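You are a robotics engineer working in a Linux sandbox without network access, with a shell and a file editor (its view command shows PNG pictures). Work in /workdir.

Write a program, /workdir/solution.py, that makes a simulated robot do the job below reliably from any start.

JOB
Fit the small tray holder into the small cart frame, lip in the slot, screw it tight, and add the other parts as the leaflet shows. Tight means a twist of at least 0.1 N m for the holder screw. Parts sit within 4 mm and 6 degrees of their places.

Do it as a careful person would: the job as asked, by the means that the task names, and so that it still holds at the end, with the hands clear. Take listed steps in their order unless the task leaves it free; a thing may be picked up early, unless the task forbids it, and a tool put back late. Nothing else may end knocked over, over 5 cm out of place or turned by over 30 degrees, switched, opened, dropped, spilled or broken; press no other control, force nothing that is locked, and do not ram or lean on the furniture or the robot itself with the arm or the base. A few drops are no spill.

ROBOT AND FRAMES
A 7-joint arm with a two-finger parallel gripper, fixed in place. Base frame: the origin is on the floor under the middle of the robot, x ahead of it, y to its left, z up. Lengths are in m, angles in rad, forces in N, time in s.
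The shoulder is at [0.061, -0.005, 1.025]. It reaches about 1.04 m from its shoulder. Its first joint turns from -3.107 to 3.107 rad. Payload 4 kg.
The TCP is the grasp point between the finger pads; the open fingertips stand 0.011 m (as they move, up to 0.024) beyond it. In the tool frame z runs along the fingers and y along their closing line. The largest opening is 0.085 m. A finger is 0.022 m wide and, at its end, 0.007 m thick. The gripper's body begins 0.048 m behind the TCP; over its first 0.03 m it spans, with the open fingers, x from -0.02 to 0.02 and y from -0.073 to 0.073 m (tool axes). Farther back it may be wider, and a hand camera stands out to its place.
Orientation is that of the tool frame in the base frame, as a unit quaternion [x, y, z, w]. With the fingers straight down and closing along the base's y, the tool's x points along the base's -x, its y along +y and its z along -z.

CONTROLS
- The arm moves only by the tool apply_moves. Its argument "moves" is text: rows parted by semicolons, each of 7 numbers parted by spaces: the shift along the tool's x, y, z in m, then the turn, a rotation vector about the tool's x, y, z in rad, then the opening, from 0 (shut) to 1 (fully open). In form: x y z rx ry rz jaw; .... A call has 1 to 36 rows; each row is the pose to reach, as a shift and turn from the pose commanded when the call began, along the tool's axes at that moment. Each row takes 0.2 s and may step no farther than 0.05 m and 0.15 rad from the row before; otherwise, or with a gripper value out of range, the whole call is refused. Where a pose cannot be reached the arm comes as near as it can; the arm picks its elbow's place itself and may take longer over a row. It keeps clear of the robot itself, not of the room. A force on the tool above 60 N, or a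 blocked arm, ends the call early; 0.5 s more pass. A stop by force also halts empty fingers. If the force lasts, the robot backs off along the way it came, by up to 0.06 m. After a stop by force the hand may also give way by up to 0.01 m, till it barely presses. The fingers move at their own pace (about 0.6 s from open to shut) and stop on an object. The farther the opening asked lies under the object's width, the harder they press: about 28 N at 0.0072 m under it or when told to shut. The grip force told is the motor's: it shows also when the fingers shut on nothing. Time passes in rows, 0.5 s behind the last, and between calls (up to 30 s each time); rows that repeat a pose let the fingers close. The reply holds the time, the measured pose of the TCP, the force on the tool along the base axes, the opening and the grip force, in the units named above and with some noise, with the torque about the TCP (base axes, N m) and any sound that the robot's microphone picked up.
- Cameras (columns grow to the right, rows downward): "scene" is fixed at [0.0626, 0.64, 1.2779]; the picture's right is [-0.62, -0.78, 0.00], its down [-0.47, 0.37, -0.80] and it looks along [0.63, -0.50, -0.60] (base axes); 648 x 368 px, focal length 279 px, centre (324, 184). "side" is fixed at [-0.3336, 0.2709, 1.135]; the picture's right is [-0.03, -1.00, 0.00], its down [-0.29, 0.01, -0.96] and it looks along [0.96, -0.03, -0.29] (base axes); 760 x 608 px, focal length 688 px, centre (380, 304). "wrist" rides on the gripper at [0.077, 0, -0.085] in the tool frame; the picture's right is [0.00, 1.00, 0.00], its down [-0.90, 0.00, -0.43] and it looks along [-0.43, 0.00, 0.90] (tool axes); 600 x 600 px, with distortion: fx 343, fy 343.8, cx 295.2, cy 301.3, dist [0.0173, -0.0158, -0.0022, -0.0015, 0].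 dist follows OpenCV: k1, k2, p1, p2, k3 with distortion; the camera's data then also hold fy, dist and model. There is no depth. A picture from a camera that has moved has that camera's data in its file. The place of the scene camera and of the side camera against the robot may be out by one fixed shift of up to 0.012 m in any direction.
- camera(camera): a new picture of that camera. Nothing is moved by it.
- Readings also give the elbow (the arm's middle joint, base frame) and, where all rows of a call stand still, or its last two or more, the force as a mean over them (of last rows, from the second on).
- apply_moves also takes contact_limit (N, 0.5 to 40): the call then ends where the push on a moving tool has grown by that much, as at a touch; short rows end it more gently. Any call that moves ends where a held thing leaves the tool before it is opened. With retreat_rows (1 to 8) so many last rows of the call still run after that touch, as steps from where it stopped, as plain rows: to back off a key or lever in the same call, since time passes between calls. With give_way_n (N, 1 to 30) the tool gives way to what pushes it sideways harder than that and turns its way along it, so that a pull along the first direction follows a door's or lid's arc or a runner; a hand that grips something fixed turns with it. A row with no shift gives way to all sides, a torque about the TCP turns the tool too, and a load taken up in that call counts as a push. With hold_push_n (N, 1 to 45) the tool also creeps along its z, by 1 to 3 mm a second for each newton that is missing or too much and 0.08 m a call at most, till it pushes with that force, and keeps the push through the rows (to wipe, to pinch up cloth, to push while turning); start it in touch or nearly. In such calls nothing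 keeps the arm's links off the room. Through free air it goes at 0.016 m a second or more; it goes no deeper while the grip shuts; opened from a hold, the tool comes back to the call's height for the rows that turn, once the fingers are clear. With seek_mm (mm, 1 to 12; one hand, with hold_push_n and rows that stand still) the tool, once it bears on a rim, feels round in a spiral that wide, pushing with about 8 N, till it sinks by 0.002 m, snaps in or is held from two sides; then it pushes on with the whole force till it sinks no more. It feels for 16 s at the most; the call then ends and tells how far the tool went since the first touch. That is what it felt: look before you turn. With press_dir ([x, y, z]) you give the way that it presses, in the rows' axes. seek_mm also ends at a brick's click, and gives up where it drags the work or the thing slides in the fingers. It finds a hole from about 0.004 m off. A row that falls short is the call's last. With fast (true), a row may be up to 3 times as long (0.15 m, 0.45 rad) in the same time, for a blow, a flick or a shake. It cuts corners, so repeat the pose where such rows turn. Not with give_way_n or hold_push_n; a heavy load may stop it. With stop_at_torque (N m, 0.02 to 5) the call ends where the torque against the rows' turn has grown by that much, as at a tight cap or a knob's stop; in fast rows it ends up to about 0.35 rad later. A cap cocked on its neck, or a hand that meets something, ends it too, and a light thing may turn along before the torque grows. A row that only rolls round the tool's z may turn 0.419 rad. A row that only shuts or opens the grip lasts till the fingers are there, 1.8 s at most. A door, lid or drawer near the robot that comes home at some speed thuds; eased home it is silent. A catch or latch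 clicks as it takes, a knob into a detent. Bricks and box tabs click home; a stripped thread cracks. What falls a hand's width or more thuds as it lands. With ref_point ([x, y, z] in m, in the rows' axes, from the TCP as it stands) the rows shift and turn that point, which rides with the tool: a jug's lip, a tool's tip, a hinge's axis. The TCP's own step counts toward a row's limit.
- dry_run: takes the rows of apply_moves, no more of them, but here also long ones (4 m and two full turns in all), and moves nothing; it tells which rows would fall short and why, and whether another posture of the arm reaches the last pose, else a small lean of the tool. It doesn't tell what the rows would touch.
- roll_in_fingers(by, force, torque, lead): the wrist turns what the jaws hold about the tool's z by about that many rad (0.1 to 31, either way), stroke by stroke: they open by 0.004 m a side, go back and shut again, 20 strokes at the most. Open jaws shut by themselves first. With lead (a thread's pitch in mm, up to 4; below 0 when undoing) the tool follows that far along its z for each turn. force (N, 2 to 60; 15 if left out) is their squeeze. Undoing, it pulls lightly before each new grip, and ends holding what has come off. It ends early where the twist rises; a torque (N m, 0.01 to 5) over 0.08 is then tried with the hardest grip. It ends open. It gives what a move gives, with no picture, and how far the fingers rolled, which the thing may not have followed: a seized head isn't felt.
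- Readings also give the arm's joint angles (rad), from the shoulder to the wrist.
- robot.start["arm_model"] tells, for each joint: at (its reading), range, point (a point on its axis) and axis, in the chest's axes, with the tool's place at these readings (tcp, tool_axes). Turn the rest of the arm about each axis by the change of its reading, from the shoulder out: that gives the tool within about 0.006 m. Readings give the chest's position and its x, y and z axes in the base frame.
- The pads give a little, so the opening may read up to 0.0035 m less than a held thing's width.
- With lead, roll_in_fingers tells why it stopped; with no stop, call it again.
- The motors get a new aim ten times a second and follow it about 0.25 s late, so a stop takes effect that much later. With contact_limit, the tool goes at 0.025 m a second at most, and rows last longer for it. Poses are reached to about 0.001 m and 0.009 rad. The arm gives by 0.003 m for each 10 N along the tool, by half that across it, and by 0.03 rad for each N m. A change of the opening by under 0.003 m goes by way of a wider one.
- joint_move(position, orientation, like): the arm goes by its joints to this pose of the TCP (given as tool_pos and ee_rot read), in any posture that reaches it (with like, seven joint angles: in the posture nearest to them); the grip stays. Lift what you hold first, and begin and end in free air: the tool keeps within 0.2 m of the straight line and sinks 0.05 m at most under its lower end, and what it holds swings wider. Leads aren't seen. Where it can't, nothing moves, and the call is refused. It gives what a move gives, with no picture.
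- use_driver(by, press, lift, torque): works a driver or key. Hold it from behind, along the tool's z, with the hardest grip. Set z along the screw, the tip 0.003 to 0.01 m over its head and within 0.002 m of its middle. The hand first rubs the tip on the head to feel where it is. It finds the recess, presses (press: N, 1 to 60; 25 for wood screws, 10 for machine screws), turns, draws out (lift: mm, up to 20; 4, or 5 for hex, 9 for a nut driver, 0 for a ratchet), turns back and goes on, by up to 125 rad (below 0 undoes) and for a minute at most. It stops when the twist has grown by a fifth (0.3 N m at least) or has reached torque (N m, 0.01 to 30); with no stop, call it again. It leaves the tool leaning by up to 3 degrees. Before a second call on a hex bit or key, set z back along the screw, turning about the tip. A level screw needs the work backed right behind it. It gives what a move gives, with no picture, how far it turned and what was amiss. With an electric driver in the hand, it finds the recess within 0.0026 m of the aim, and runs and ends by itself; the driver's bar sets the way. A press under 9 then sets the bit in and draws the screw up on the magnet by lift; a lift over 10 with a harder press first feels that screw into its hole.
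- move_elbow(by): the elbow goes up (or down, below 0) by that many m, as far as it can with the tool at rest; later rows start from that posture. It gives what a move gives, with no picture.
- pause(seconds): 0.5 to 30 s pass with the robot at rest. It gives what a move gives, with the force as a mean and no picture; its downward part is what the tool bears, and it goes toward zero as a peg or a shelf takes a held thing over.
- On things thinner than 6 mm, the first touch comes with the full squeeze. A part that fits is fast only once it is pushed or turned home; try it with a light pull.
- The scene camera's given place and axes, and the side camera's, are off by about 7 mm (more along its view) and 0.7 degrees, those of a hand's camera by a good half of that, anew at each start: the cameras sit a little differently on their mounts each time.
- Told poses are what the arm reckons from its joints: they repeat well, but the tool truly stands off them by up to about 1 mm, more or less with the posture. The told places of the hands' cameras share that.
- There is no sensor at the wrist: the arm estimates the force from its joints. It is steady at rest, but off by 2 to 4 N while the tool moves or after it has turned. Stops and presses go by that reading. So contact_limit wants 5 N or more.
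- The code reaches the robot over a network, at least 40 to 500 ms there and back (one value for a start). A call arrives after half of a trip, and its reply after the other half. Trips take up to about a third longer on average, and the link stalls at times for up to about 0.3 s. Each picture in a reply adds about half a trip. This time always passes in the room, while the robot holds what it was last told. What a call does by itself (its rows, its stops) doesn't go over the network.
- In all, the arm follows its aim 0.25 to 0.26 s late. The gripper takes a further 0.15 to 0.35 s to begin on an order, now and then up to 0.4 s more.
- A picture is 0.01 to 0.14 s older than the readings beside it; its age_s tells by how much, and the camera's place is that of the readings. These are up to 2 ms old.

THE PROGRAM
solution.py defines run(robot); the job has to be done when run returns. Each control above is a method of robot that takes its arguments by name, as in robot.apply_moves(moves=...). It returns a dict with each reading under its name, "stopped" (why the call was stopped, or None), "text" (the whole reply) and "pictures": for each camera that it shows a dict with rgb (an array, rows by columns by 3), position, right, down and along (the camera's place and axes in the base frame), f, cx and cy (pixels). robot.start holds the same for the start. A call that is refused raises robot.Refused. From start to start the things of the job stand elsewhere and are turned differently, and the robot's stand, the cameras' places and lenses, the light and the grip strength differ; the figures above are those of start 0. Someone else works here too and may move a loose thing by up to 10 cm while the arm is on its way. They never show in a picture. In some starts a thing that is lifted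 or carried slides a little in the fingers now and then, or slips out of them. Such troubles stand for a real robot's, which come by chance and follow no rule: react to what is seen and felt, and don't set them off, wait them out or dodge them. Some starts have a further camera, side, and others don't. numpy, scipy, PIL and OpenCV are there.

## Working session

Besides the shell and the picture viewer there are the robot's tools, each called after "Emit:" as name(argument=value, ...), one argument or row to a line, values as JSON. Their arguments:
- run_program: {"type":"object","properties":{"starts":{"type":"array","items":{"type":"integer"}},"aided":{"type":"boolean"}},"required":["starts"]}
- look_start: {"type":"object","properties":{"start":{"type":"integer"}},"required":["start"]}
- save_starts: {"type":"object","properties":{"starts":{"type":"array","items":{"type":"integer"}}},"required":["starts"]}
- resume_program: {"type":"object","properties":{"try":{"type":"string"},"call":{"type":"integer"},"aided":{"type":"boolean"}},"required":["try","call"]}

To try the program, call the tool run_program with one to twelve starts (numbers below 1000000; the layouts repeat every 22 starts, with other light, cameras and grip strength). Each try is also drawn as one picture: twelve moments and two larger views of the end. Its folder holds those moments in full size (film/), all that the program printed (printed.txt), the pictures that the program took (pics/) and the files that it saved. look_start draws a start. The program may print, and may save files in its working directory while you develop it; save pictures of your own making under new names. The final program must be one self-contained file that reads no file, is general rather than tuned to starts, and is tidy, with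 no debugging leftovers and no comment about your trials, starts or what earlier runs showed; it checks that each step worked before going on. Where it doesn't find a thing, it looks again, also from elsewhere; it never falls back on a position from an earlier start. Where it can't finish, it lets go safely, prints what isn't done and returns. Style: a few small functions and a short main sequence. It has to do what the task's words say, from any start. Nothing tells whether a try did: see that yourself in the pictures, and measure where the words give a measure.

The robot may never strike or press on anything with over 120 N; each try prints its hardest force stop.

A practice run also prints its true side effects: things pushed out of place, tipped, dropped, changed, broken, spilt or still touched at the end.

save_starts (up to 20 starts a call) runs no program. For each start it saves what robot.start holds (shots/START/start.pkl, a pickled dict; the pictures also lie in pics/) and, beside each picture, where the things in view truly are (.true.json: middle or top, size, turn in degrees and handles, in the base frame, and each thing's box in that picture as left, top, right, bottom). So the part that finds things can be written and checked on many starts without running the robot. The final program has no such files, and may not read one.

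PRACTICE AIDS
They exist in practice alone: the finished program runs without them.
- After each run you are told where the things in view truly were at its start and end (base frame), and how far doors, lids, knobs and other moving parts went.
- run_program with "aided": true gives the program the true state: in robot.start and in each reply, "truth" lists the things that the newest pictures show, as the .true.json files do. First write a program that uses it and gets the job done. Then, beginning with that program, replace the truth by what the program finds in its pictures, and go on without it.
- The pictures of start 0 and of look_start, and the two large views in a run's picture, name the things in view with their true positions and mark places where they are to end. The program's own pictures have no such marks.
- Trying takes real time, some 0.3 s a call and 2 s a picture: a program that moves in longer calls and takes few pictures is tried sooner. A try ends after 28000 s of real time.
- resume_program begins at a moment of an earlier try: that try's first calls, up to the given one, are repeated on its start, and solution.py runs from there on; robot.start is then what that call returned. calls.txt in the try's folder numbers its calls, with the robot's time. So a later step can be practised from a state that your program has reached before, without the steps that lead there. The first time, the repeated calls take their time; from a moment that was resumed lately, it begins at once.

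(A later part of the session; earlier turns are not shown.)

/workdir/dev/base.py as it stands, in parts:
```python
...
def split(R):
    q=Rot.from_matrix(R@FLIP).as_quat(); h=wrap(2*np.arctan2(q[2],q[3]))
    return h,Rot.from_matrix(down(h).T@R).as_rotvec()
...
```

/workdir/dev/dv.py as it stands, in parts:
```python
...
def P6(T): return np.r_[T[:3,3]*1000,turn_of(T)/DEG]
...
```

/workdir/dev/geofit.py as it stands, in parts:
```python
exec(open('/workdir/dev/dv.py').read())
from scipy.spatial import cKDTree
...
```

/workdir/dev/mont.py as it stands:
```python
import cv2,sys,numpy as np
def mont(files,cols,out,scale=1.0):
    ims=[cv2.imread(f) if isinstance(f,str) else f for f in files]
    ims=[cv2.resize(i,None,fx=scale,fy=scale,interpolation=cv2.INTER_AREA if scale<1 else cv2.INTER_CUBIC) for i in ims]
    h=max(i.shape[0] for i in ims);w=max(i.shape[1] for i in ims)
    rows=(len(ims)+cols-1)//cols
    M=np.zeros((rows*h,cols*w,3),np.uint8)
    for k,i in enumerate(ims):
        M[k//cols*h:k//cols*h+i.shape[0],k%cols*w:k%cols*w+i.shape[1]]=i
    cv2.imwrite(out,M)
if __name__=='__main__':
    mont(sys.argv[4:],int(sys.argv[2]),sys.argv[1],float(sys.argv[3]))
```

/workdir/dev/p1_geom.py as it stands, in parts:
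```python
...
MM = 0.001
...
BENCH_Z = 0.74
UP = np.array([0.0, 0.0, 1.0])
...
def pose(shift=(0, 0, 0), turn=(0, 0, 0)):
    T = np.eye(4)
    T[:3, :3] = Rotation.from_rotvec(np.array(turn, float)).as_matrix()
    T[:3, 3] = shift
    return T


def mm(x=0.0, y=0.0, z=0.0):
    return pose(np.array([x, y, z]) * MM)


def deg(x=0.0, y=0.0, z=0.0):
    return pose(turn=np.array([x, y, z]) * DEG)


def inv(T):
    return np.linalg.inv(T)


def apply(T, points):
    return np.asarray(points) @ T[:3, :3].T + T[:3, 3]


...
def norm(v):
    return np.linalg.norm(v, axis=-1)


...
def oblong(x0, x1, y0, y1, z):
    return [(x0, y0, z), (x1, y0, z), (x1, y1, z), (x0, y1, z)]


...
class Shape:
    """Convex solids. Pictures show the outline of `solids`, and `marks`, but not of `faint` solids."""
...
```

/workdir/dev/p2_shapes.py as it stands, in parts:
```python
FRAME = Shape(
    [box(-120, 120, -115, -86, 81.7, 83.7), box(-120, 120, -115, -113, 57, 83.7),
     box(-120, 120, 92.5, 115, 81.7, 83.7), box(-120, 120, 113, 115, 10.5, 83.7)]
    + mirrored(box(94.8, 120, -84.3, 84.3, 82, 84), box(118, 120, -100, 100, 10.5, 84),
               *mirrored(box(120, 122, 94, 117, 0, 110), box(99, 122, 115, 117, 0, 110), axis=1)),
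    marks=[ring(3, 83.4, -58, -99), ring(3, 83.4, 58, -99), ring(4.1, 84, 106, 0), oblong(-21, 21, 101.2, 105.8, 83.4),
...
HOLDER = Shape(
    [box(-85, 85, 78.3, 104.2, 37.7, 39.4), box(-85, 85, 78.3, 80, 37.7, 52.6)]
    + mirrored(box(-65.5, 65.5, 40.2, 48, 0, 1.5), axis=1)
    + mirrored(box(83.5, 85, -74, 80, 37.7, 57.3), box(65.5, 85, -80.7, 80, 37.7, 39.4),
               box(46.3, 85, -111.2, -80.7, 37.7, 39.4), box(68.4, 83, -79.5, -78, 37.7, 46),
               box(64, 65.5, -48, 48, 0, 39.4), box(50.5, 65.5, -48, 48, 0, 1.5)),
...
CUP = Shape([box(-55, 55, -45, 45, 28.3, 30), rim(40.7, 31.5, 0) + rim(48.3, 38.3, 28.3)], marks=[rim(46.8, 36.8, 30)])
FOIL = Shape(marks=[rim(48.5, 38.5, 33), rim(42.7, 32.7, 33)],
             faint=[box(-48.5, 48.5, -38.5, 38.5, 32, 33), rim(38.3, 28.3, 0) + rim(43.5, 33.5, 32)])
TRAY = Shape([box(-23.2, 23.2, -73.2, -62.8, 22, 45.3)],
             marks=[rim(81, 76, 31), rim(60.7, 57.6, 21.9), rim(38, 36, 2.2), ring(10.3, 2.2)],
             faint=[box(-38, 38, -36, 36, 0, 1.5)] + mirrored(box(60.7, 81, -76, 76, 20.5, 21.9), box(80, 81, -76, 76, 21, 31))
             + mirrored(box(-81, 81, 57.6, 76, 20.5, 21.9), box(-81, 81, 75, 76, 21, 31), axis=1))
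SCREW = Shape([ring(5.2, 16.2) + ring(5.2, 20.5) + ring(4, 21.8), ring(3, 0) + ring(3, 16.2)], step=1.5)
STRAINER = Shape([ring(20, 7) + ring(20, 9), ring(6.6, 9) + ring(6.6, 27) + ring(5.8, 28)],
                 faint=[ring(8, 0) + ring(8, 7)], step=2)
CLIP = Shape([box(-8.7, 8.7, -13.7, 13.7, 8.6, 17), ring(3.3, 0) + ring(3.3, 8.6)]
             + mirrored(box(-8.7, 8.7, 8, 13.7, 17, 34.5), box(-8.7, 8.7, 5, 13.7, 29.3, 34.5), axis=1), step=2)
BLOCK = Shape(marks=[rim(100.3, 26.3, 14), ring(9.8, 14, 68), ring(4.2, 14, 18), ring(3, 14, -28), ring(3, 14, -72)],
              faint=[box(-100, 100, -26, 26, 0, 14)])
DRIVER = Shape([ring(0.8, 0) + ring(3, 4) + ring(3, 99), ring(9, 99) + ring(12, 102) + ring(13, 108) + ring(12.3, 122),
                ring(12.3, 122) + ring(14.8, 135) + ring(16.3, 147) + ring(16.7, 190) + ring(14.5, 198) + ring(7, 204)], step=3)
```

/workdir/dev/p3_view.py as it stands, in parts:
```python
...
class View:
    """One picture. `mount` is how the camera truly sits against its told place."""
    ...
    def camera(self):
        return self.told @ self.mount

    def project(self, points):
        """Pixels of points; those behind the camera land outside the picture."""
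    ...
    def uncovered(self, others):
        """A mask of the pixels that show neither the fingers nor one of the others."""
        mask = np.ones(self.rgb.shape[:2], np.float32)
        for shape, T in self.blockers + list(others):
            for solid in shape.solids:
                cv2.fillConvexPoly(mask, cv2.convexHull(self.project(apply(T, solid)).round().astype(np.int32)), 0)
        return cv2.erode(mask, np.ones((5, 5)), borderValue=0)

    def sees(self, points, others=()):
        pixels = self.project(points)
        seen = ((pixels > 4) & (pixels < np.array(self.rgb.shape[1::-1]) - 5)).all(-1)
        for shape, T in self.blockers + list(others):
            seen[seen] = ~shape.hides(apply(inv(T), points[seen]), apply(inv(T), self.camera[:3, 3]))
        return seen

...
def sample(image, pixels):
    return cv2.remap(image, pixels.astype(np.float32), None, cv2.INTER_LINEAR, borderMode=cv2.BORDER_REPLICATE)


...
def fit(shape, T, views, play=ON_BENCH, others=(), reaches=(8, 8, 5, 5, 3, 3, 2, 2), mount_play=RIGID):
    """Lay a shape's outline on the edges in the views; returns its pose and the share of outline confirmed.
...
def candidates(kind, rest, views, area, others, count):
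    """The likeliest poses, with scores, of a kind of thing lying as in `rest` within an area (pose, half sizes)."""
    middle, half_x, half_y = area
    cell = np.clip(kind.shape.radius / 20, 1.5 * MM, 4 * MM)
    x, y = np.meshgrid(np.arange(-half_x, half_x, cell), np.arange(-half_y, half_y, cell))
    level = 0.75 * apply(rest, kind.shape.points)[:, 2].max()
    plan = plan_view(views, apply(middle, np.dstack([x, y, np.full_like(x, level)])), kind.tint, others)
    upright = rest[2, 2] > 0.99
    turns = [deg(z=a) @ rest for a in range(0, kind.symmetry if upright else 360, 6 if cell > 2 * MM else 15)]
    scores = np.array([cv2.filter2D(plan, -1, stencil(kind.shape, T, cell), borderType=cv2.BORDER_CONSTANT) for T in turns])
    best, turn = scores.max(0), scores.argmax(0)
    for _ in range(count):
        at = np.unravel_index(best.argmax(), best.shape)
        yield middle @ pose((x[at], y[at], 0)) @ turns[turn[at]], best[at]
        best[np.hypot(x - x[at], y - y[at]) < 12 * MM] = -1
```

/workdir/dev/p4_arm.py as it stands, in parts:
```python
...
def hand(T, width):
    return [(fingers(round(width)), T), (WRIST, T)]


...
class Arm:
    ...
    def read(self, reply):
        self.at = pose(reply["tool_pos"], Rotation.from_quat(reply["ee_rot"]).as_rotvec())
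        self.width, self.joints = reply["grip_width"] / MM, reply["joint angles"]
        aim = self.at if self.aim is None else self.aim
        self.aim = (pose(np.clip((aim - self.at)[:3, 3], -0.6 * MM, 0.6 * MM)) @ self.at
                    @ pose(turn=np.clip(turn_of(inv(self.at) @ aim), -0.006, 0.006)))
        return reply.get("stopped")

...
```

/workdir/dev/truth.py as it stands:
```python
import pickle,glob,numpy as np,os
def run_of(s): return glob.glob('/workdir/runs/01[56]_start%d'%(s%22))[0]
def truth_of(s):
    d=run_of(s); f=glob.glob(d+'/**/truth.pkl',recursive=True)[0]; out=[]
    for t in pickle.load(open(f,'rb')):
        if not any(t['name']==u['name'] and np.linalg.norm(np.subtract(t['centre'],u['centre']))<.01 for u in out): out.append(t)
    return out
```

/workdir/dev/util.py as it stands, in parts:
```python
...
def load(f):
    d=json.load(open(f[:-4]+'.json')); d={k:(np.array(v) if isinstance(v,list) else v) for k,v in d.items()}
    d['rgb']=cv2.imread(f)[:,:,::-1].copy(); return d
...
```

Emit:
run_program(
  starts=[22,23,24,25,26,27,28,29,30,38,41,43],
  aided=true,
)

```text
start 22: the program ran to its end; ended at 81 s after 38 calls; force stops 0; side effects: none; picture: runs/024_start22/film.png
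truly, at the start (base frame, m): small tray holder middle [0.283, 0.402, 0.769], turned -38.0 degrees; grease cup middle [0.605, 0.047, 0.755], turned 129.0 degrees; foil insert middle [0.787, -0.012, 0.756], turned 98.0 degrees; small drip tray middle [0.757, 0.229, 0.763], turned 154.0 degrees; drain strainer middle [0.521, 0.264, 0.754], turned -140.0 degrees; holder screw middle [0.598, 0.487, 0.751], turned 141.0 degrees; holder screw middle [0.592, 0.34, 0.751], turned -101.0 degrees; hose clip middle [0.468, 0.613, 0.757], turned 4.0 degrees
truly, at the end (base frame, m): small tray holder middle [0.283, 0.402, 0.769], turned -38.0 degrees; grease cup middle [0.605, 0.047, 0.755], turned 129.0 degrees; foil insert middle [0.787, -0.012, 0.756], turned 98.0 degrees; small drip tray middle [0.757, 0.229, 0.763], turned 154.0 degrees; drain strainer middle [0.521, 0.264, 0.754], turned -140.0 degrees; holder screw middle [0.598, 0.487, 0.751], turned 141.0 degrees; holder screw middle [0.592, 0.34, 0.751], turned -101.0 degrees; hose clip middle [0.468, 0.613, 0.757], turned 4.0 degrees
1.81 0.93 [519.3 298.4 740.   -0.    0.  -45.2] [-2.5  3.   4.  -0.3  0.3  0.5]

start 23: the program ran to its end; ended at 81 s after 39 calls; force stops 0; side effects: none; picture: runs/024_start23/film.png
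truly, at the start (base frame, m): small tray holder middle [0.482, 0.229, 0.769], turned 92.0 degrees; grease cup middle [0.456, -0.266, 0.755], turned 25.0 degrees; foil insert middle [0.507, -0.518, 0.756], turned 20.0 degrees; small drip tray middle [0.725, -0.398, 0.763], turned -104.0 degrees; drain strainer middle [0.675, 0.372, 0.754], turned -57.0 degrees; holder screw middle [0.631, 0.014, 0.751], turned -120.0 degrees; hose clip middle [0.652, -0.021, 0.757], turned -89.0 degrees
truly, at the end (base frame, m): small tray holder middle [0.482, 0.229, 0.769], turned 92.0 degrees; grease cup middle [0.456, -0.266, 0.755], turned 25.0 degrees; foil insert middle [0.507, -0.518, 0.756], turned 20.0 degrees; small drip tray middle [0.725, -0.398, 0.763], turned -104.0 degrees; drain strainer middle [0.675, 0.372, 0.754], turned -57.0 degrees; holder screw middle [0.631, 0.014, 0.751], turned -120.0 degrees; hose clip middle [0.652, -0.021, 0.757], turned -89.0 degrees
1.79 0.91 [578.7 -57.  740.   -0.   -0.  -90.5] [ 1.   2.1 -0.9 -0.1 -0.   1.2]

start 24: the program ran to its end; ended at 76 s after 38 calls; force stops 0; side effects: none; picture: runs/024_start24/film.png
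truly, at the start (base frame, m): small tray holder middle [0.331, 0.285, 0.769], turned -41.0 degrees; grease cup middle [0.521, 0.148, 0.755], turned 139.0 degrees; foil insert middle [0.802, -0.247, 0.756], turned -121.0 degrees; small drip tray middle [0.779, -0.035, 0.763], turned -48.0 degrees; drain strainer middle [0.655, 0.148, 0.754], turned 74.0 degrees; holder screw middle [0.506, 0.255, 0.751], turned 135.0 degrees; holder screw middle [0.514, 0.289, 0.751], turned -80.0 degrees; hose clip middle [0.417, 0.392, 0.749], turned 66.0 degrees; cross screwdriver middle [0.222, 0.392, 0.755], turned 50.0 degrees
truly, at the end (base frame, m): small tray holder middle [0.331, 0.285, 0.769], turned -41.0 degrees; grease cup middle [0.521, 0.148, 0.755], turned 139.0 degrees; foil insert middle [0.802, -0.247, 0.756], turned -121.0 degrees; small drip tray middle [0.779, -0.035, 0.763], turned -48.0 degrees; drain strainer middle [0.655, 0.148, 0.754], turned 74.0 degrees; holder screw middle [0.506, 0.255, 0.751], turned 135.0 degrees; holder screw middle [0.514, 0.289, 0.751], turned -80.0 degrees; hose clip middle [0.417, 0.392, 0.749], turned 66.0 degrees
1.72 0.93 [590.4 157.5 740.   -0.    0.  -45. ] [ 1.9 -1.7 -0.8  0.  -0.1 -0.2]

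start 25: the program ran to its end; ended at 76 s after 38 calls; force stops 0; side effects: none; picture: runs/024_start25/film.png
truly, at the start (base frame, m): small tray holder middle [0.48, -0.155, 0.769], turned -131.0 degrees; grease cup middle [0.086, -0.446, 0.755], turned 150.0 degrees; foil insert middle [-0.016, -0.617, 0.756], turned 131.0 degrees; small drip tray middle [0.224, -0.613, 0.763], turned 139.0 degrees; drain strainer middle [0.224, -0.287, 0.754], turned 119.0 degrees; holder screw middle [0.418, -0.379, 0.751], turned 159.0 degrees; holder screw middle [0.804, -0.348, 0.751], turned 142.0 degrees; hose clip middle [0.326, -0.354, 0.757], turned 76.0 degrees; grease catcher leaflet middle [0.561, -0.602, 0.873], turned -128.0 degrees
truly, at the end (base frame, m): small tray holder middle [0.48, -0.155, 0.769], turned -131.0 degrees; grease cup middle [0.086, -0.446, 0.755], turned 150.0 degrees; foil insert middle [-0.016, -0.617, 0.756], turned 131.0 degrees; small drip tray middle [0.224, -0.613, 0.763], turned 139.0 degrees; drain strainer middle [0.224, -0.287, 0.754], turned 119.0 degrees; holder screw middle [0.418, -0.379, 0.751], turned 159.0 degrees; hose clip middle [0.326, -0.354, 0.757], turned 76.0 degrees
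1.76 0.37 [ 336.7 -426.3  740.     0.    -0.  -134.2] [  7.1 -11.3  -7.4  -1.7  -0.4  -1.1]

start 26: the program ran to its end; ended at 72 s after 39 calls; force stops 0; side effects: none; picture: runs/024_start26/film.png
truly, at the start (base frame, m): small tray holder middle [0.573, 0.07, 0.769], turned -89.0 degrees; grease cup middle [0.461, -0.251, 0.755], turned -79.0 degrees; foil insert middle [0.519, -0.562, 0.756], turned -109.0 degrees; small drip tray middle [0.699, -0.527, 0.763], turned -87.0 degrees; drain strainer middle [0.478, -0.063, 0.754], turned -55.0 degrees; holder screw middle [0.794, -0.074, 0.751], turned 134.0 degrees; holder screw middle [0.707, 0.203, 0.751], turned 43.0 degrees; hose clip middle [0.577, -0.222, 0.757], turned -122.0 degrees
truly, at the end (base frame, m): small tray holder middle [0.573, 0.07, 0.769], turned -89.0 degrees; grease cup middle [0.461, -0.251, 0.755], turned -79.0 degrees; foil insert middle [0.519, -0.562, 0.756], turned -109.0 degrees; small drip tray middle [0.699, -0.527, 0.763], turned -87.0 degrees; drain strainer middle [0.478, -0.063, 0.754], turned -55.0 degrees; holder screw middle [0.794, -0.074, 0.751], turned 134.0 degrees; holder screw middle [0.707, 0.203, 0.751], turned 43.0 degrees; hose clip middle [0.577, -0.222, 0.757], turned -122.0 degrees
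0.94 0.94 [ 629.2 -206.5  740.     0.    -0.   -90.3] [ 1.9 -0.2 -5.8 -0.3  0.1  0.2]

start 27: the program ran to its end; ended at 72 s after 38 calls; force stops 0; side effects: none; picture: runs/024_start27/film.png
truly, at the start (base frame, m): small tray holder middle [0.482, 0.101, 0.769], turned -166.0 degrees; grease cup middle [0.396, -0.292, 0.755], turned 109.0 degrees; foil insert middle [0.439, -0.527, 0.756], turned -156.0 degrees; small drip tray middle [0.638, -0.425, 0.763], turned -134.0 degrees; drain strainer middle [0.744, -0.053, 0.754], turned 73.0 degrees; holder screw middle [0.575, -0.224, 0.751], turned 175.0 degrees; holder screw middle [0.607, -0.111, 0.751], turned 22.0 degrees; hose clip middle [0.733, -0.171, 0.757], turned 101.0 degrees; cross screwdriver middle [0.556, 0.29, 0.755], turned 13.0 degrees
truly, at the end (base frame, m): small tray holder middle [0.482, 0.101, 0.769], turned -166.0 degrees; grease cup middle [0.396, -0.292, 0.755], turned 109.0 degrees; foil insert middle [0.439, -0.527, 0.756], turned -156.0 degrees; small drip tray middle [0.638, -0.425, 0.763], turned -134.0 degrees; drain strainer middle [0.744, -0.053, 0.754], turned 73.0 degrees; holder screw middle [0.575, -0.224, 0.751], turned 175.0 degrees; holder screw middle [0.607, -0.111, 0.751], turned 22.0 degrees; hose clip middle [0.733, -0.171, 0.757], turned 101.0 degrees
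1.11 0.90 [ 578.2 -157.6  740.    -0.    -0.   -89.4] [-1.1 -3.6 -0.4  0.2  0.2 -0.4]

start 28: the program ran to its end; ended at 72 s after 38 calls; force stops 0; side effects: none; picture: runs/024_start28/film.png
truly, at the start (base frame, m): small tray holder middle [0.446, 0.131, 0.769], turned -93.0 degrees; grease cup middle [0.512, -0.182, 0.755], turned 147.0 degrees; foil insert middle [0.394, -0.623, 0.756], turned -63.0 degrees; small drip tray middle [0.58, -0.512, 0.763], turned 9.0 degrees; drain strainer middle [0.719, 0.171, 0.754], turned -150.0 degrees; holder screw middle [0.721, 0.243, 0.751], turned -109.0 degrees; hose clip middle [0.678, -0.012, 0.757], turned 158.0 degrees
truly, at the end (base frame, m): small tray holder middle [0.446, 0.131, 0.769], turned -93.0 degrees; grease cup middle [0.512, -0.182, 0.755], turned 147.0 degrees; foil insert middle [0.394, -0.623, 0.756], turned -63.0 degrees; small drip tray middle [0.58, -0.512, 0.763], turned 9.0 degrees; drain strainer middle [0.719, 0.171, 0.754], turned -150.0 degrees; holder screw middle [0.721, 0.243, 0.751], turned -109.0 degrees; hose clip middle [0.678, -0.012, 0.757], turned 158.0 degrees
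1.61 0.93 [ 528.7 -155.9  740.     0.     0.   -89.8] [ 3.1 -5.3 -8.5  0.1 -0.  -0.1]

start 29: the program ran to its end; ended at 67 s after 38 calls; force stops 0; side effects: none; picture: runs/024_start29/film.png
truly, at the start (base frame, m): small tray holder middle [0.337, -0.144, 0.769], turned -87.0 degrees; grease cup middle [0.303, -0.65, 0.755], turned 65.0 degrees; foil insert middle [0.304, -0.828, 0.756], turned 102.0 degrees; small drip tray middle [0.532, -0.684, 0.763], turned 55.0 degrees; drain strainer middle [0.393, -0.465, 0.754], turned 7.0 degrees; holder screw middle [0.513, -0.405, 0.751], turned 123.0 degrees; holder screw middle [0.604, 0.032, 0.751], turned -74.0 degrees; hose clip middle [0.358, -0.361, 0.757], turned -158.0 degrees
truly, at the end (base frame, m): small tray holder middle [0.337, -0.144, 0.769], turned -87.0 degrees; grease cup middle [0.303, -0.65, 0.755], turned 65.0 degrees; foil insert middle [0.304, -0.828, 0.756], turned 102.0 degrees; small drip tray middle [0.532, -0.684, 0.763], turned 55.0 degrees; drain strainer middle [0.393, -0.465, 0.754], turned 7.0 degrees; holder screw middle [0.513, -0.405, 0.751], turned 123.0 degrees; holder screw middle [0.604, 0.032, 0.751], turned -74.0 degrees; hose clip middle [0.358, -0.361, 0.757], turned -158.0 degrees
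1.64 0.95 [ 428.2 -406.2  740.    -0.     0.   -90. ] [ 2.9  0.1 -9.5  0.2  0.4  0.4]

start 30: the program ran to its end; ended at 76 s after 38 calls; force stops 0; side effects: none; picture: runs/024_start30/film.png
truly, at the start (base frame, m): small tray holder middle [0.126, 0.472, 0.769], turned 70.0 degrees; grease cup middle [0.339, 0.337, 0.755], turned 150.0 degrees; foil insert middle [0.447, 0.098, 0.756], turned -152.0 degrees; small drip tray middle [0.627, 0.177, 0.763], turned 117.0 degrees; drain strainer middle [0.207, 0.787, 0.754], turned -117.0 degrees; holder screw middle [0.395, 0.423, 0.751], turned 65.0 degrees; holder screw middle [0.351, 0.447, 0.751], turned 25.0 degrees; hose clip middle [0.318, 0.666, 0.749], turned 73.0 degrees
truly, at the end (base frame, m): small tray holder middle [0.126, 0.472, 0.769], turned 70.0 degrees; grease cup middle [0.339, 0.337, 0.755], turned 150.0 degrees; foil insert middle [0.447, 0.098, 0.756], turned -152.0 degrees; small drip tray middle [0.627, 0.177, 0.763], turned 117.0 degrees; drain strainer middle [0.207, 0.787, 0.754], turned -117.0 degrees; holder screw middle [0.395, 0.423, 0.751], turned 65.0 degrees; holder screw middle [0.351, 0.447, 0.751], turned 25.0 degrees; hose clip middle [0.318, 0.666, 0.749], turned 73.0 degrees
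1.60 0.90 [378.  370.1 740.   -0.    0.  -45.7] [-2.5 -2.5 -3.4 -0.2 -0.2  0.6]

start 38: the program ran to its end; ended at 69 s after 38 calls; force stops 0; side effects: none; picture: runs/024_start38/film.png
truly, at the start (base frame, m): small tray holder middle [0.723, -0.038, 0.769], turned -135.0 degrees; grease cup middle [0.292, -0.415, 0.755], turned 17.0 degrees; foil insert middle [0.177, -0.538, 0.756], turned -135.0 degrees; small drip tray middle [0.47, -0.576, 0.763], turned -60.0 degrees; drain strainer middle [0.53, -0.117, 0.754], turned -43.0 degrees; holder screw middle [0.669, -0.281, 0.751], turned 158.0 degrees; hose clip middle [0.704, -0.209, 0.757], turned -113.0 degrees
truly, at the end (base frame, m): small tray holder middle [0.723, -0.038, 0.769], turned -135.0 degrees; grease cup middle [0.292, -0.415, 0.755], turned 17.0 degrees; foil insert middle [0.177, -0.538, 0.756], turned -135.0 degrees; small drip tray middle [0.47, -0.576, 0.763], turned -60.0 degrees; drain strainer middle [0.53, -0.117, 0.754], turned -43.0 degrees; holder screw middle [0.703, -0.359, 0.751], turned 3.0 degrees; holder screw middle [0.669, -0.281, 0.751], turned 158.0 degrees; hose clip middle [0.704, -0.209, 0.757], turned -113.0 degrees; grease catcher leaflet middle [0.818, -0.455, 0.873], turned -138.0 degrees
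1.01 0.77 [ 581.8 -307.5  740.    -0.     0.    44.7] [3.  1.8 6.7 0.1 0.1 0.3]

start 41: the program ran to its end; ended at 74 s after 38 calls; force stops 0; side effects: none; picture: runs/024_start41/film.png
truly, at the start (base frame, m): small tray holder middle [0.496, -0.002, 0.769], turned -88.0 degrees; grease cup middle [0.506, -0.491, 0.755], turned 138.0 degrees; foil insert middle [0.446, -0.701, 0.756], turned 54.0 degrees; small drip tray middle [0.719, -0.601, 0.763], turned -116.0 degrees; drain strainer middle [0.595, -0.236, 0.754], turned 122.0 degrees; holder screw middle [0.63, 0.032, 0.751], turned 68.0 degrees; holder screw middle [0.741, 0.052, 0.751], turned -90.0 degrees; hose clip middle [0.743, 0.093, 0.749], turned 177.0 degrees; cross screwdriver middle [0.629, 0.188, 0.755], turned -1.0 degrees
truly, at the end (base frame, m): small tray holder middle [0.496, -0.002, 0.769], turned -88.0 degrees; grease cup middle [0.506, -0.491, 0.755], turned 138.0 degrees; foil insert middle [0.446, -0.701, 0.756], turned 54.0 degrees; small drip tray middle [0.719, -0.601, 0.763], turned -116.0 degrees; drain strainer middle [0.595, -0.236, 0.754], turned 122.0 degrees; holder screw middle [0.63, 0.032, 0.751], turned 68.0 degrees; holder screw middle [0.741, 0.052, 0.751], turned -90.0 degrees; hose clip middle [0.743, 0.093, 0.749], turned 177.0 degrees
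0.85 0.93 [ 577.6 -256.5  740.    -0.     0.   -90. ] [-3.5 -1.3 -4.   0.1 -0.3 -0.3]

start 43: the program ran to its end; ended at 77 s after 39 calls; force stops 0; side effects: none; picture: runs/024_start43/film.png
truly, at the start (base frame, m): small tray holder middle [0.341, 0.302, 0.769], turned -58.0 degrees; grease cup middle [0.618, -0.072, 0.755], turned 112.0 degrees; foil insert middle [0.704, -0.195, 0.756], turned -27.0 degrees; small drip tray middle [0.857, -0.04, 0.763], turned -121.0 degrees; drain strainer middle [0.657, 0.118, 0.754], turned -23.0 degrees; holder screw middle [0.497, 0.499, 0.751], turned -37.0 degrees; holder screw middle [0.524, 0.567, 0.751], turned -84.0 degrees; hose clip middle [0.585, 0.432, 0.757], turned -92.0 degrees; cross screwdriver middle [0.239, 0.414, 0.755], turned 46.0 degrees; grease catcher leaflet middle [0.831, 0.381, 0.873], turned -43.0 degrees
truly, at the end (base frame, m): small tray holder middle [0.341, 0.302, 0.769], turned -58.0 degrees; grease cup middle [0.618, -0.072, 0.755], turned 112.0 degrees; foil insert middle [0.704, -0.195, 0.756], turned -27.0 degrees; small drip tray middle [0.857, -0.04, 0.763], turned -121.0 degrees; drain strainer middle [0.657, 0.118, 0.754], turned -23.0 degrees; holder screw middle [0.497, 0.499, 0.751], turned -37.0 degrees; holder screw middle [0.524, 0.567, 0.751], turned -84.0 degrees; hose clip middle [0.585, 0.432, 0.757], turned -92.0 degrees
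1.64 0.93 [591.7 157.3 740.    0.   -0.  -45. ] [ 0.4  2.2 -1.7  0.  -0.4 -0.1]
```

```bash
cd /workdir; cat >> dev/dv.py <<'E'
from truth import *
from types import SimpleNamespace as NS
CAM=np.array([[0,-.903,-.43,.077],[1,0,0,0],[0,-.43,.903,-.085],[0,0,0,1]])
def vload(f,M,w=85):
    v=View(load(f),M); v.tool=v.told@inv(CAM); v.blockers=hand(v.tool,w)[:1]; return v
def wpics(run): return sorted(glob.glob('/workdir/runs/%s/pics/*wrist.png'%run),key=lambda f:int(f.split('/')[-1].split('_')[0]))
E
cat > /tmp/t.py <<'E'
exec(open('/workdir/dev/dv.py').read())
FR=pickle.load(open('dev/frames.pkl','rb')); out={}; ims=[]
for s in (22,23,24,25,26,27,28,29,30,38,41,43):
    M=np.eye(4); V=[vload(f,M) for f in wpics('024_start%d'%s)[3:]]; T=FR[s%22]; T=pose((T[0,3],T[1,3],BENCH_Z),np.arctan2(T[1,0],T[0,0])*UP)
    for idx in ([1],[1,2],[1,2,3],[0,1,2,3],[0,1,2,3]): T,sh=fit(FRAME,T,[V[i] for i in idx],reaches=(16,12,8,8,5,5,3,3,2,2),mount_play=(4,4,4,.5,.5,.5))
    print(s,len(V),'%.2f'%sh,P6(T),P6(M)); out[s]=(T,M.copy())
    x,y=np.meshgrid(np.arange(-750,750,2.5),np.arange(480,-280,-2.5)); g=apply(T,np.dstack([x,y,0*x])*MM); tot=0;W=1e-9
    for v in V:
        px=v.project(g); si=v.camera[:3,3]-g; w=sample(v.uncovered([]),px)*(si[...,2]/norm(si)**2)**12; tot=tot+w[...,None]*sample(v.rgb,px); W=W+w
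    im=(tot/W[...,None]).astype(np.uint8)[:,:,::-1].copy(); im[32::40,20::40]=(0,255,0); im[33::40,20::40]=(0,255,0); cv2.putText(im,str(s),(5,295),0,.6,(255,255,255)); ims.append(im)
pickle.dump(out,open('dev/cal.pkl','wb')); mont(ims,3,'/tmp/a.png')
E
python3 /tmp/t.py
```

```text
22 14 0.93 [519.28 298.42 739.97  -0.     0.   -45.21] [-2.51  2.94  4.01 -0.3   0.31  0.49]
23 14 0.91 [578.73 -57.02 739.99  -0.    -0.   -90.54] [ 0.97  2.14 -0.92 -0.07 -0.02  1.22]
24 14 0.93 [590.42 157.49 739.98  -0.     0.   -44.96] [ 1.86 -1.69 -0.75  0.03 -0.08 -0.23]
25 14 0.94 [ 333.98 -414.35  739.99   -0.      0.   -135.15] [-2.07  6.57 -3.78 -0.44  0.13  0.05]
26 14 0.94 [ 629.16 -206.51  740.02    0.     -0.    -90.33] [ 1.94 -0.15 -5.82 -0.29  0.1   0.16]
27 14 0.90 [ 578.23 -157.57  740.     -0.     -0.    -89.33] [-1.12 -3.59 -0.45  0.24  0.23 -0.39]
28 14 0.93 [ 528.71 -155.92  739.98    0.      0.    -89.82] [ 3.14 -5.27 -8.52  0.09 -0.04 -0.13]
29 14 0.95 [ 428.18 -406.2   740.     -0.      0.    -90.05] [ 2.93  0.11 -9.48  0.16  0.37  0.4 ]
30 14 0.90 [377.97 370.08 740.    -0.     0.   -45.73] [-2.53 -2.55 -3.38 -0.19 -0.22  0.57]
38 14 0.92 [ 581.74 -307.5   740.     -0.      0.   -135.34] [3.03 1.83 6.78 0.13 0.13 0.29]
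41 14 0.93 [ 577.56 -256.55  739.99   -0.      0.    -90.02] [-3.47 -1.34 -3.96  0.08 -0.32 -0.33]
43 14 0.93 [591.66 157.27 739.99   0.    -0.   -45.04] [ 0.39  2.16 -1.66  0.01 -0.42 -0.07]
```

View /tmp/a.png

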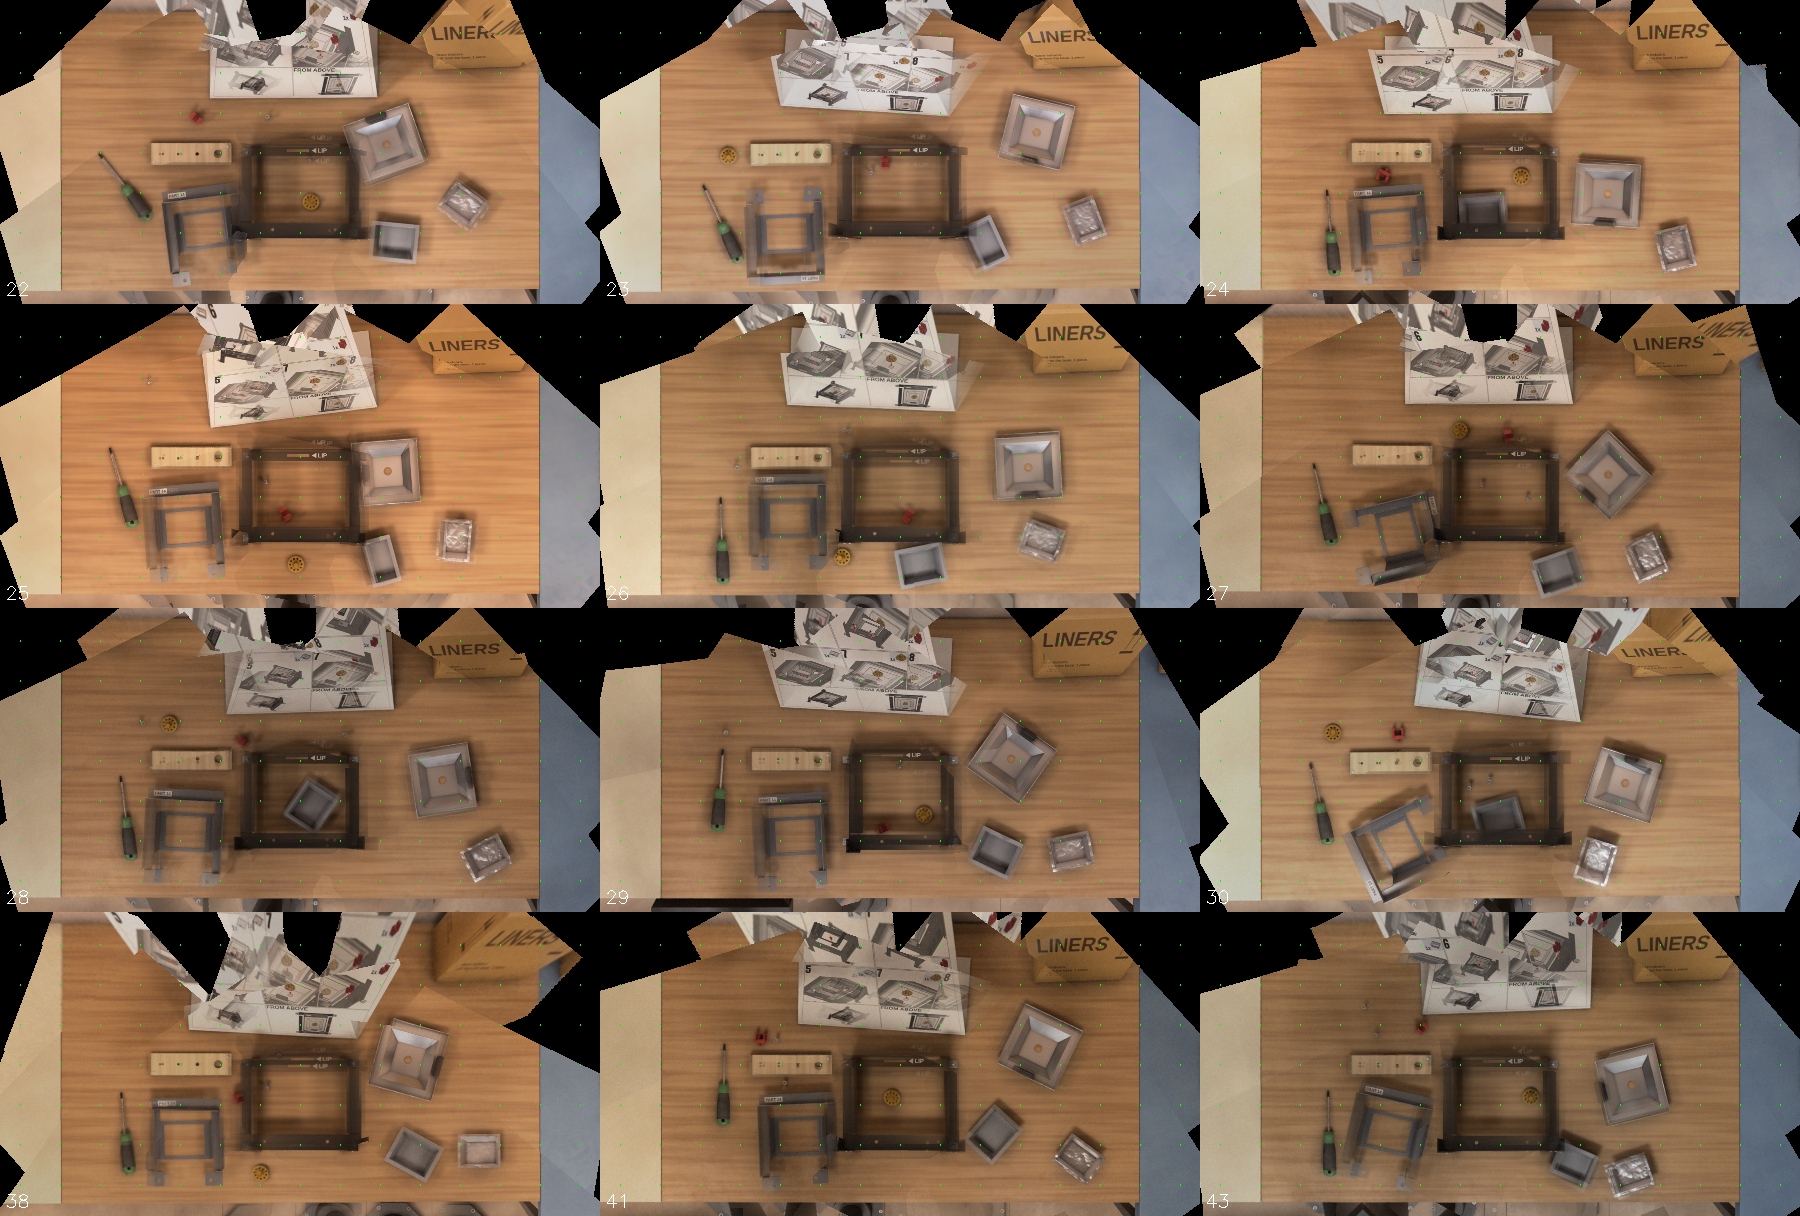

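```bash
cd /workdir
python3 - <<'E'
p='/workdir/dev/p2_shapes.py'; s=open(p).read().rstrip()+'''
LEAFLET = Shape(marks=[[(-210, 0, 1), (210, 0, 1), (210, 134, 265), (-210, 134, 265)]],
                faint=[oblong(-212, 212, -2, 200, 0) + oblong(-212, 212, 132, 140, 267)])


'''
open(p,'w').write(s)
p='/workdir/dev/p3_view.py'; s=open(p).read()
s=s.replace("level = 0.75 * apply","level = kind.level * apply")
s+='''

def nearest_views(views, shape, T, others):
    """The three views that show most of a shape."""
    points = apply(T, shape.points[::len(shape.points) // 40 + 1])
    return sorted(views, key=lambda v: -v.sees(points, others).sum() / norm((v.camera - T)[:3, 3]) ** 2)[:3]


def find(kind, views, area, others):
    """The pose of the best match for a kind of thing, and how sure the match is."""
    found = []
    for rest in kind.rests:
        for T, score in candidates(kind, rest, views, area, others, 3):
            near = nearest_views(views, kind.shape, T, others)
            for turn in range(0, kind.symmetry if rest[2, 2] > 0.99 else 1, 90):
                U, share = fit(kind.shape, T @ deg(z=turn), near, others=others)
                found.append((U, share + score, share, score))
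    return sorted(found, key=lambda match: -match[1])
'''
open(p,'w').write(s)
E
cat > /tmp/t.py <<'E'
exec(open('/workdir/dev/dv.py').read())
CAL=pickle.load(open('dev/cal.pkl','rb'))
def rest(sh,R):
    p=apply(R,sh.points); return pose(-np.r_[(p.min(0)+p.max(0))[:2]/2,p[:,2].min()])@R
I=np.eye(4); G=(0,-.6,-1.1)
def K(n,sh,t,sy,r=(),l=.75,up=True): return NS(name=n,shape=sh,tint=t,symmetry=sy,rests=[I]*up+[rest(sh,R) for R in r],level=l)
KS=[K('leaflet',LEAFLET,G,360,l=0),K('tray holder',HOLDER,G,360),K('drip tray',TRAY,G,360),K('cup',CUP,G,180),K('foil',FOIL,G,180),K('driver',DRIVER,(0,-1.2,-.3),1,[deg(y=86.5)],up=False),K('strainer',STRAINER,(0,0,1),1,l=.35),K('clip',CLIP,(0,.7,-.3),180,[deg(y=90)])]+[K('r screw',SCREW,G,1,[deg(y=82)],l=.85)]*2
for s in map(int,sys.argv[1:]):
    F,M=CAL[s]; V=[vload(f,M) for f in wpics('024_start%d'%s)[3:]]; t0=time.time(); tr=truth_of(s)
    B=F@mm(-275,100); B,sh=fit(BLOCK,B,nearest_views(V,BLOCK,B,[]),play=(10,10,3,.001,.001,10)); print(s,'block',P6(inv(F)@B).round(1),'%.2f'%sh)
    O=[(FRAME,F),(BLOCK,B)]
    for k in KS:
        R=find(k,V,(F@mm(0,30),.59,.27) if k.name!='leaflet' else (F@mm(0,230),.36,.16),O); T=R[0][0]; c=apply(T,k.shape.middle)
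        e=min([(np.array(t['centre'])-c)*1000 for t in tr if k.name in t['name']] or [np.zeros(3)],key=norm)
        alt=[r for r in R if not (norm((r[0]-T)[:3,3])<.005 and (abs(r[0][:3,0]@T[:3,0])>.99 and (k.symmetry==180 or r[0][:3,0]@T[:3,0]>0) or k.symmetry==1))]
        print('  %s %s %.2f/%.2f (%.2f/%.2f)%s'%(k.name[-6:],e[:2].round().astype(int),*R[0][2:],*(alt[0][2:] if alt else (0,0)),' L' if T[2,2]<.9 else ''),end=';'); O.append((k.shape,T))
    R=find(k,V,(F@mm(0,30),.59,.27),O); print(' 3rd %.2f/%.2f'%R[0][2:],(apply(inv(F),R[0][0][:3,3])*1000).round(),'%.0fs'%(time.time()-t0))
E
export OMP_NUM_THREADS=1; (python3 /tmp/t.py 22 23 24 25 26 27 > /tmp/o1 2>&1 &  python3 /tmp/t.py 28 29 30 38 41 43 >/tmp/o2 2>&1; wait); cat /tmp/o1 /tmp/o2
```

```text
22 block [-275.    98.5   -0.3   -0.     0.     0.1] 0.99
  eaflet [0 0] 0.00/0.36 (0.00/0.36);  holder [1 1] 0.83/0.44 (0.52/0.44);  p tray [ 2 -1] 0.92/0.30 (0.86/0.30);  cup [1 0] 0.88/0.67 (0.54/0.52);  foil [ 1 -1] 0.89/0.58 (0.66/0.42);  driver [0 0] 0.25/0.43 (0.23/0.45) L;  rainer [1 1] 0.90/0.55 (0.36/0.23);  clip [1 0] 0.75/0.51 (0.30/0.51);   screw [0 0] 0.73/0.45 (0.41/0.65);   screw [0 0] 0.73/0.43 (0.38/0.65); 3rd 0.38/0.65 [246. 190.  -0.] 12s
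23 block [-276.4   96.3   -0.4   -0.     0.     0.1] 0.67
  eaflet [0 0] 0.00/0.27 (0.00/0.27);  holder [1 0] 0.72/0.43 (0.54/0.43);  p tray [1 1] 0.75/0.28 (0.73/0.28);  cup [2 1] 0.76/0.66 (0.53/0.49);  foil [1 0] 0.75/0.53 (0.60/0.39);  driver [-271  765] 0.16/0.40 (0.17/0.38) L;  rainer [0 0] 0.72/0.55 (0.32/0.21);  clip [0 1] 0.87/0.59 (0.37/0.59);   screw [0 1] 0.69/0.39 (0.38/0.39);   screw [ 3 -1] 0.54/0.36 (0.39/0.39); 3rd 0.37/0.39 [ 584. -237.    0.] 11s
24 block [-275.2  100.2   -0.4    0.     0.    -0. ] 1.00
  eaflet [0 0] 0.00/0.26 (0.00/0.26);  holder [1 0] 0.86/0.43 (0.56/0.43);  p tray [0 0] 0.97/0.32 (0.92/0.32);  cup [ 1 -1] 0.86/0.60 (0.79/0.45);  foil [0 0] 0.96/0.57 (0.73/0.41);  driver [0 1] 0.81/0.37 (0.20/0.38) L;  rainer [ 0 -1] 0.96/0.56 (0.41/0.24);  clip [ 1 -1] 0.89/0.45 (0.74/0.23) L;   screw [1 0] 0.74/0.48 (0.79/0.41);   screw [0 0] 0.79/0.41 (0.54/0.44); 3rd 0.54/0.44 [324.  49.  -0.] 11s
25 block [-275.    99.2   -0.5   -0.    -0.     0.1] 1.00
  eaflet [0 0] 0.00/0.32 (0.00/0.32);  holder [0 0] 0.82/0.46 (0.55/0.46);  p tray [0 1] 0.97/0.33 (0.88/0.33);  cup [1 0] 0.93/0.64 (0.74/0.47);  foil [0 0] 0.95/0.59 (0.75/0.44);  driver [376 502] 0.40/0.43 (0.25/0.46) L;  rainer [0 0] 0.99/0.50 (0.48/0.23);  clip [0 0] 0.96/0.55 (0.29/0.55);   screw [0 2] 0.88/0.48 (0.77/0.43);   screw [0 0] 0.77/0.43 (0.51/0.43); 3rd 0.51/0.43 [ 580. -242.   -0.] 11s
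26 block [-275.6   97.8   -0.5   -0.     0.     0.1] 0.98
  eaflet [0 0] 0.00/0.50 (0.00/0.50);  holder [0 0] 0.83/0.47 (0.53/0.47);  p tray [-1 -1] 0.90/0.29 (0.82/0.29);  cup [ 0 -1] 0.81/0.64 (0.64/0.49);  foil [0 0] 0.90/0.55 (0.73/0.41);  driver [-221  807] 0.20/0.43 (0.18/0.43) L;  rainer [-1  0] 0.89/0.59 (0.42/0.25);  clip [0 0] 0.89/0.54 (0.36/0.54);   screw [410 717] 0.46/0.53 (0.55/0.35);   screw [-1  1] 0.79/0.42 (0.56/0.35); 3rd 0.78/0.42 [-410.   75.    0.] 13s
27 block [-273.2  105.5    1.9   -0.    -0.    -0. ] 0.72
  eaflet [0 0] 0.00/0.45 (0.00/0.45);  holder [0 3] 0.75/0.47 (0.54/0.47);  p tray [3 2] 0.70/0.27 (0.67/0.27);  cup [0 2] 0.69/0.66 (0.50/0.49);  foil [2 3] 0.76/0.56 (0.56/0.39);  driver [1 3] 0.64/0.37 (0.17/0.37) L;  rainer [1 2] 0.59/0.52 (0.46/0.23);  clip [2 3] 0.61/0.46 (0.46/0.46);   screw [2 1] 0.87/0.38 (0.72/0.39);   screw [0 1] 0.72/0.39 (0.26/0.40); 3rd 0.51/0.31 [190.  61.   0.] 11s
28 block [-274.4  101.6   -0.1   -0.     0.    -0. ] 1.00
  eaflet [0 0] 0.00/0.34 (0.00/0.34);  holder [0 0] 0.88/0.42 (0.56/0.42);  p tray [ 0 -1] 0.94/0.28 (0.88/0.28);  cup [0 0] 0.92/0.66 (0.75/0.53);  foil [0 0] 0.92/0.54 (0.53/0.39);  driver [-153  827] 0.15/0.39 (0.15/0.38) L;  rainer [ 0 -1] 0.95/0.54 (0.51/0.23);  clip [ 0 -1] 0.79/0.45 (0.52/0.30);   screw [0 0] 0.83/0.42 (0.83/0.39);   screw [0 0] 0.83/0.39 (0.25/0.50); 3rd 0.22/0.50 [401. 106.  -0.] 13s
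29 block [-274.9   99.8   -0.1   -0.    -0.     0. ] 1.00
  eaflet [0 0] 0.00/0.31 (0.00/0.31);  holder [1 0] 0.90/0.43 (0.59/0.43);  p tray [ 1 -1] 0.96/0.28 (0.93/0.28);  cup [1 0] 0.95/0.68 (0.72/0.51);  foil [ 0 -1] 0.97/0.54 (0.75/0.39);  driver [-89 790] 0.18/0.40 (0.14/0.42) L;  rainer [0 0] 0.84/0.53 (0.42/0.22);  clip [1 0] 0.92/0.49 (0.65/0.23);   screw [-208  591] 0.17/0.61 (0.38/0.39);   screw [-20 195] 0.38/0.39 (0.25/0.48) L; 3rd 0.25/0.48 [ 582. -242.    0.] 11s
30 block [-276.8   94.6   -1.4   -0.     0.     0.1] 0.58
  eaflet [4 2] 0.00/0.39 (0.00/0.39);  holder [ 2 -1] 0.66/0.43 (0.48/0.43);  p tray [ 0 -3] 0.66/0.29 (0.63/0.29);  cup [ 0 -2] 0.97/0.60 (0.68/0.43);  foil [3 0] 0.79/0.48 (0.58/0.36);  driver [0 0] 0.64/0.36 (0.12/0.35) L;  rainer [0 0] 0.58/0.54 (0.42/0.22);  clip [ 1 -1] 0.62/0.48 (0.53/0.25) L;   screw [-606  274] 0.39/0.56 (0.38/0.40) L;   screw [-304  270] 0.38/0.40 (0.34/0.36); 3rd 0.74/0.35 [-75.  35.  -0.] 11s
38 block [-275.1   98.    -0.5    0.    -0.     0. ] 0.79
  eaflet [0 0] 0.00/0.17 (0.00/0.17);  holder [ 0 -1] 0.79/0.51 (0.48/0.51);  p tray [ 1 -1] 0.75/0.28 (0.71/0.28);  cup [0 0] 0.80/0.68 (0.60/0.54);  foil [0 0] 0.80/0.56 (0.67/0.42);  driver [0 0] 0.19/0.43 (0.13/0.44) L;  rainer [ 0 -1] 0.81/0.49 (0.37/0.22);  clip [0 1] 0.74/0.41 (0.42/0.41);   screw [-35  79] 1.00/0.45 (0.88/0.42);   screw [0 0] 0.87/0.42 (0.37/0.65); 3rd 0.37/0.65 [333. 155.  -0.] 11s
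41 block [-274.1  100.4    0.1   -0.    -0.    -0. ] 1.00
  eaflet [0 0] 0.00/0.33 (0.00/0.33);  holder [1 1] 0.86/0.43 (0.57/0.43);  p tray [3 0] 0.97/0.27 (0.92/0.27);  cup [1 0] 0.92/0.66 (0.67/0.50);  foil [1 0] 0.95/0.59 (0.55/0.41);  driver [-148  772] 0.27/0.45 (0.21/0.44) L;  rainer [ 2 -1] 0.79/0.51 (0.46/0.23);  clip [1 1] 0.87/0.51 (0.71/0.23) L;   screw [1 1] 0.92/0.47 (0.59/0.49);   screw [-125  440] 0.59/0.49 (0.57/0.41) L; 3rd 0.74/0.40 [-307.  163.    0.] 12s
43 block [-275.2   99.8   -0.2   -0.    -0.     0. ] 1.00
  eaflet [0 0] 0.00/0.47 (0.00/0.47);  holder [-1  0] 0.87/0.46 (0.55/0.46);  p tray [-1  1] 0.93/0.26 (0.84/0.26);  cup [-1  0] 0.98/0.64 (0.72/0.52);  foil [-2  0] 0.95/0.50 (0.76/0.37);  driver [-680  432] 0.15/0.39 (0.12/0.41) L;  rainer [-1  0] 0.94/0.56 (0.42/0.23);  clip [-1  0] 0.91/0.46 (0.44/0.46);   screw [-1  0] 0.87/0.43 (0.27/0.43);   screw [-342  918] 0.27/0.43 (0.33/0.35); 3rd 0.35/0.41 [365. 124.  -0.] 11s
```

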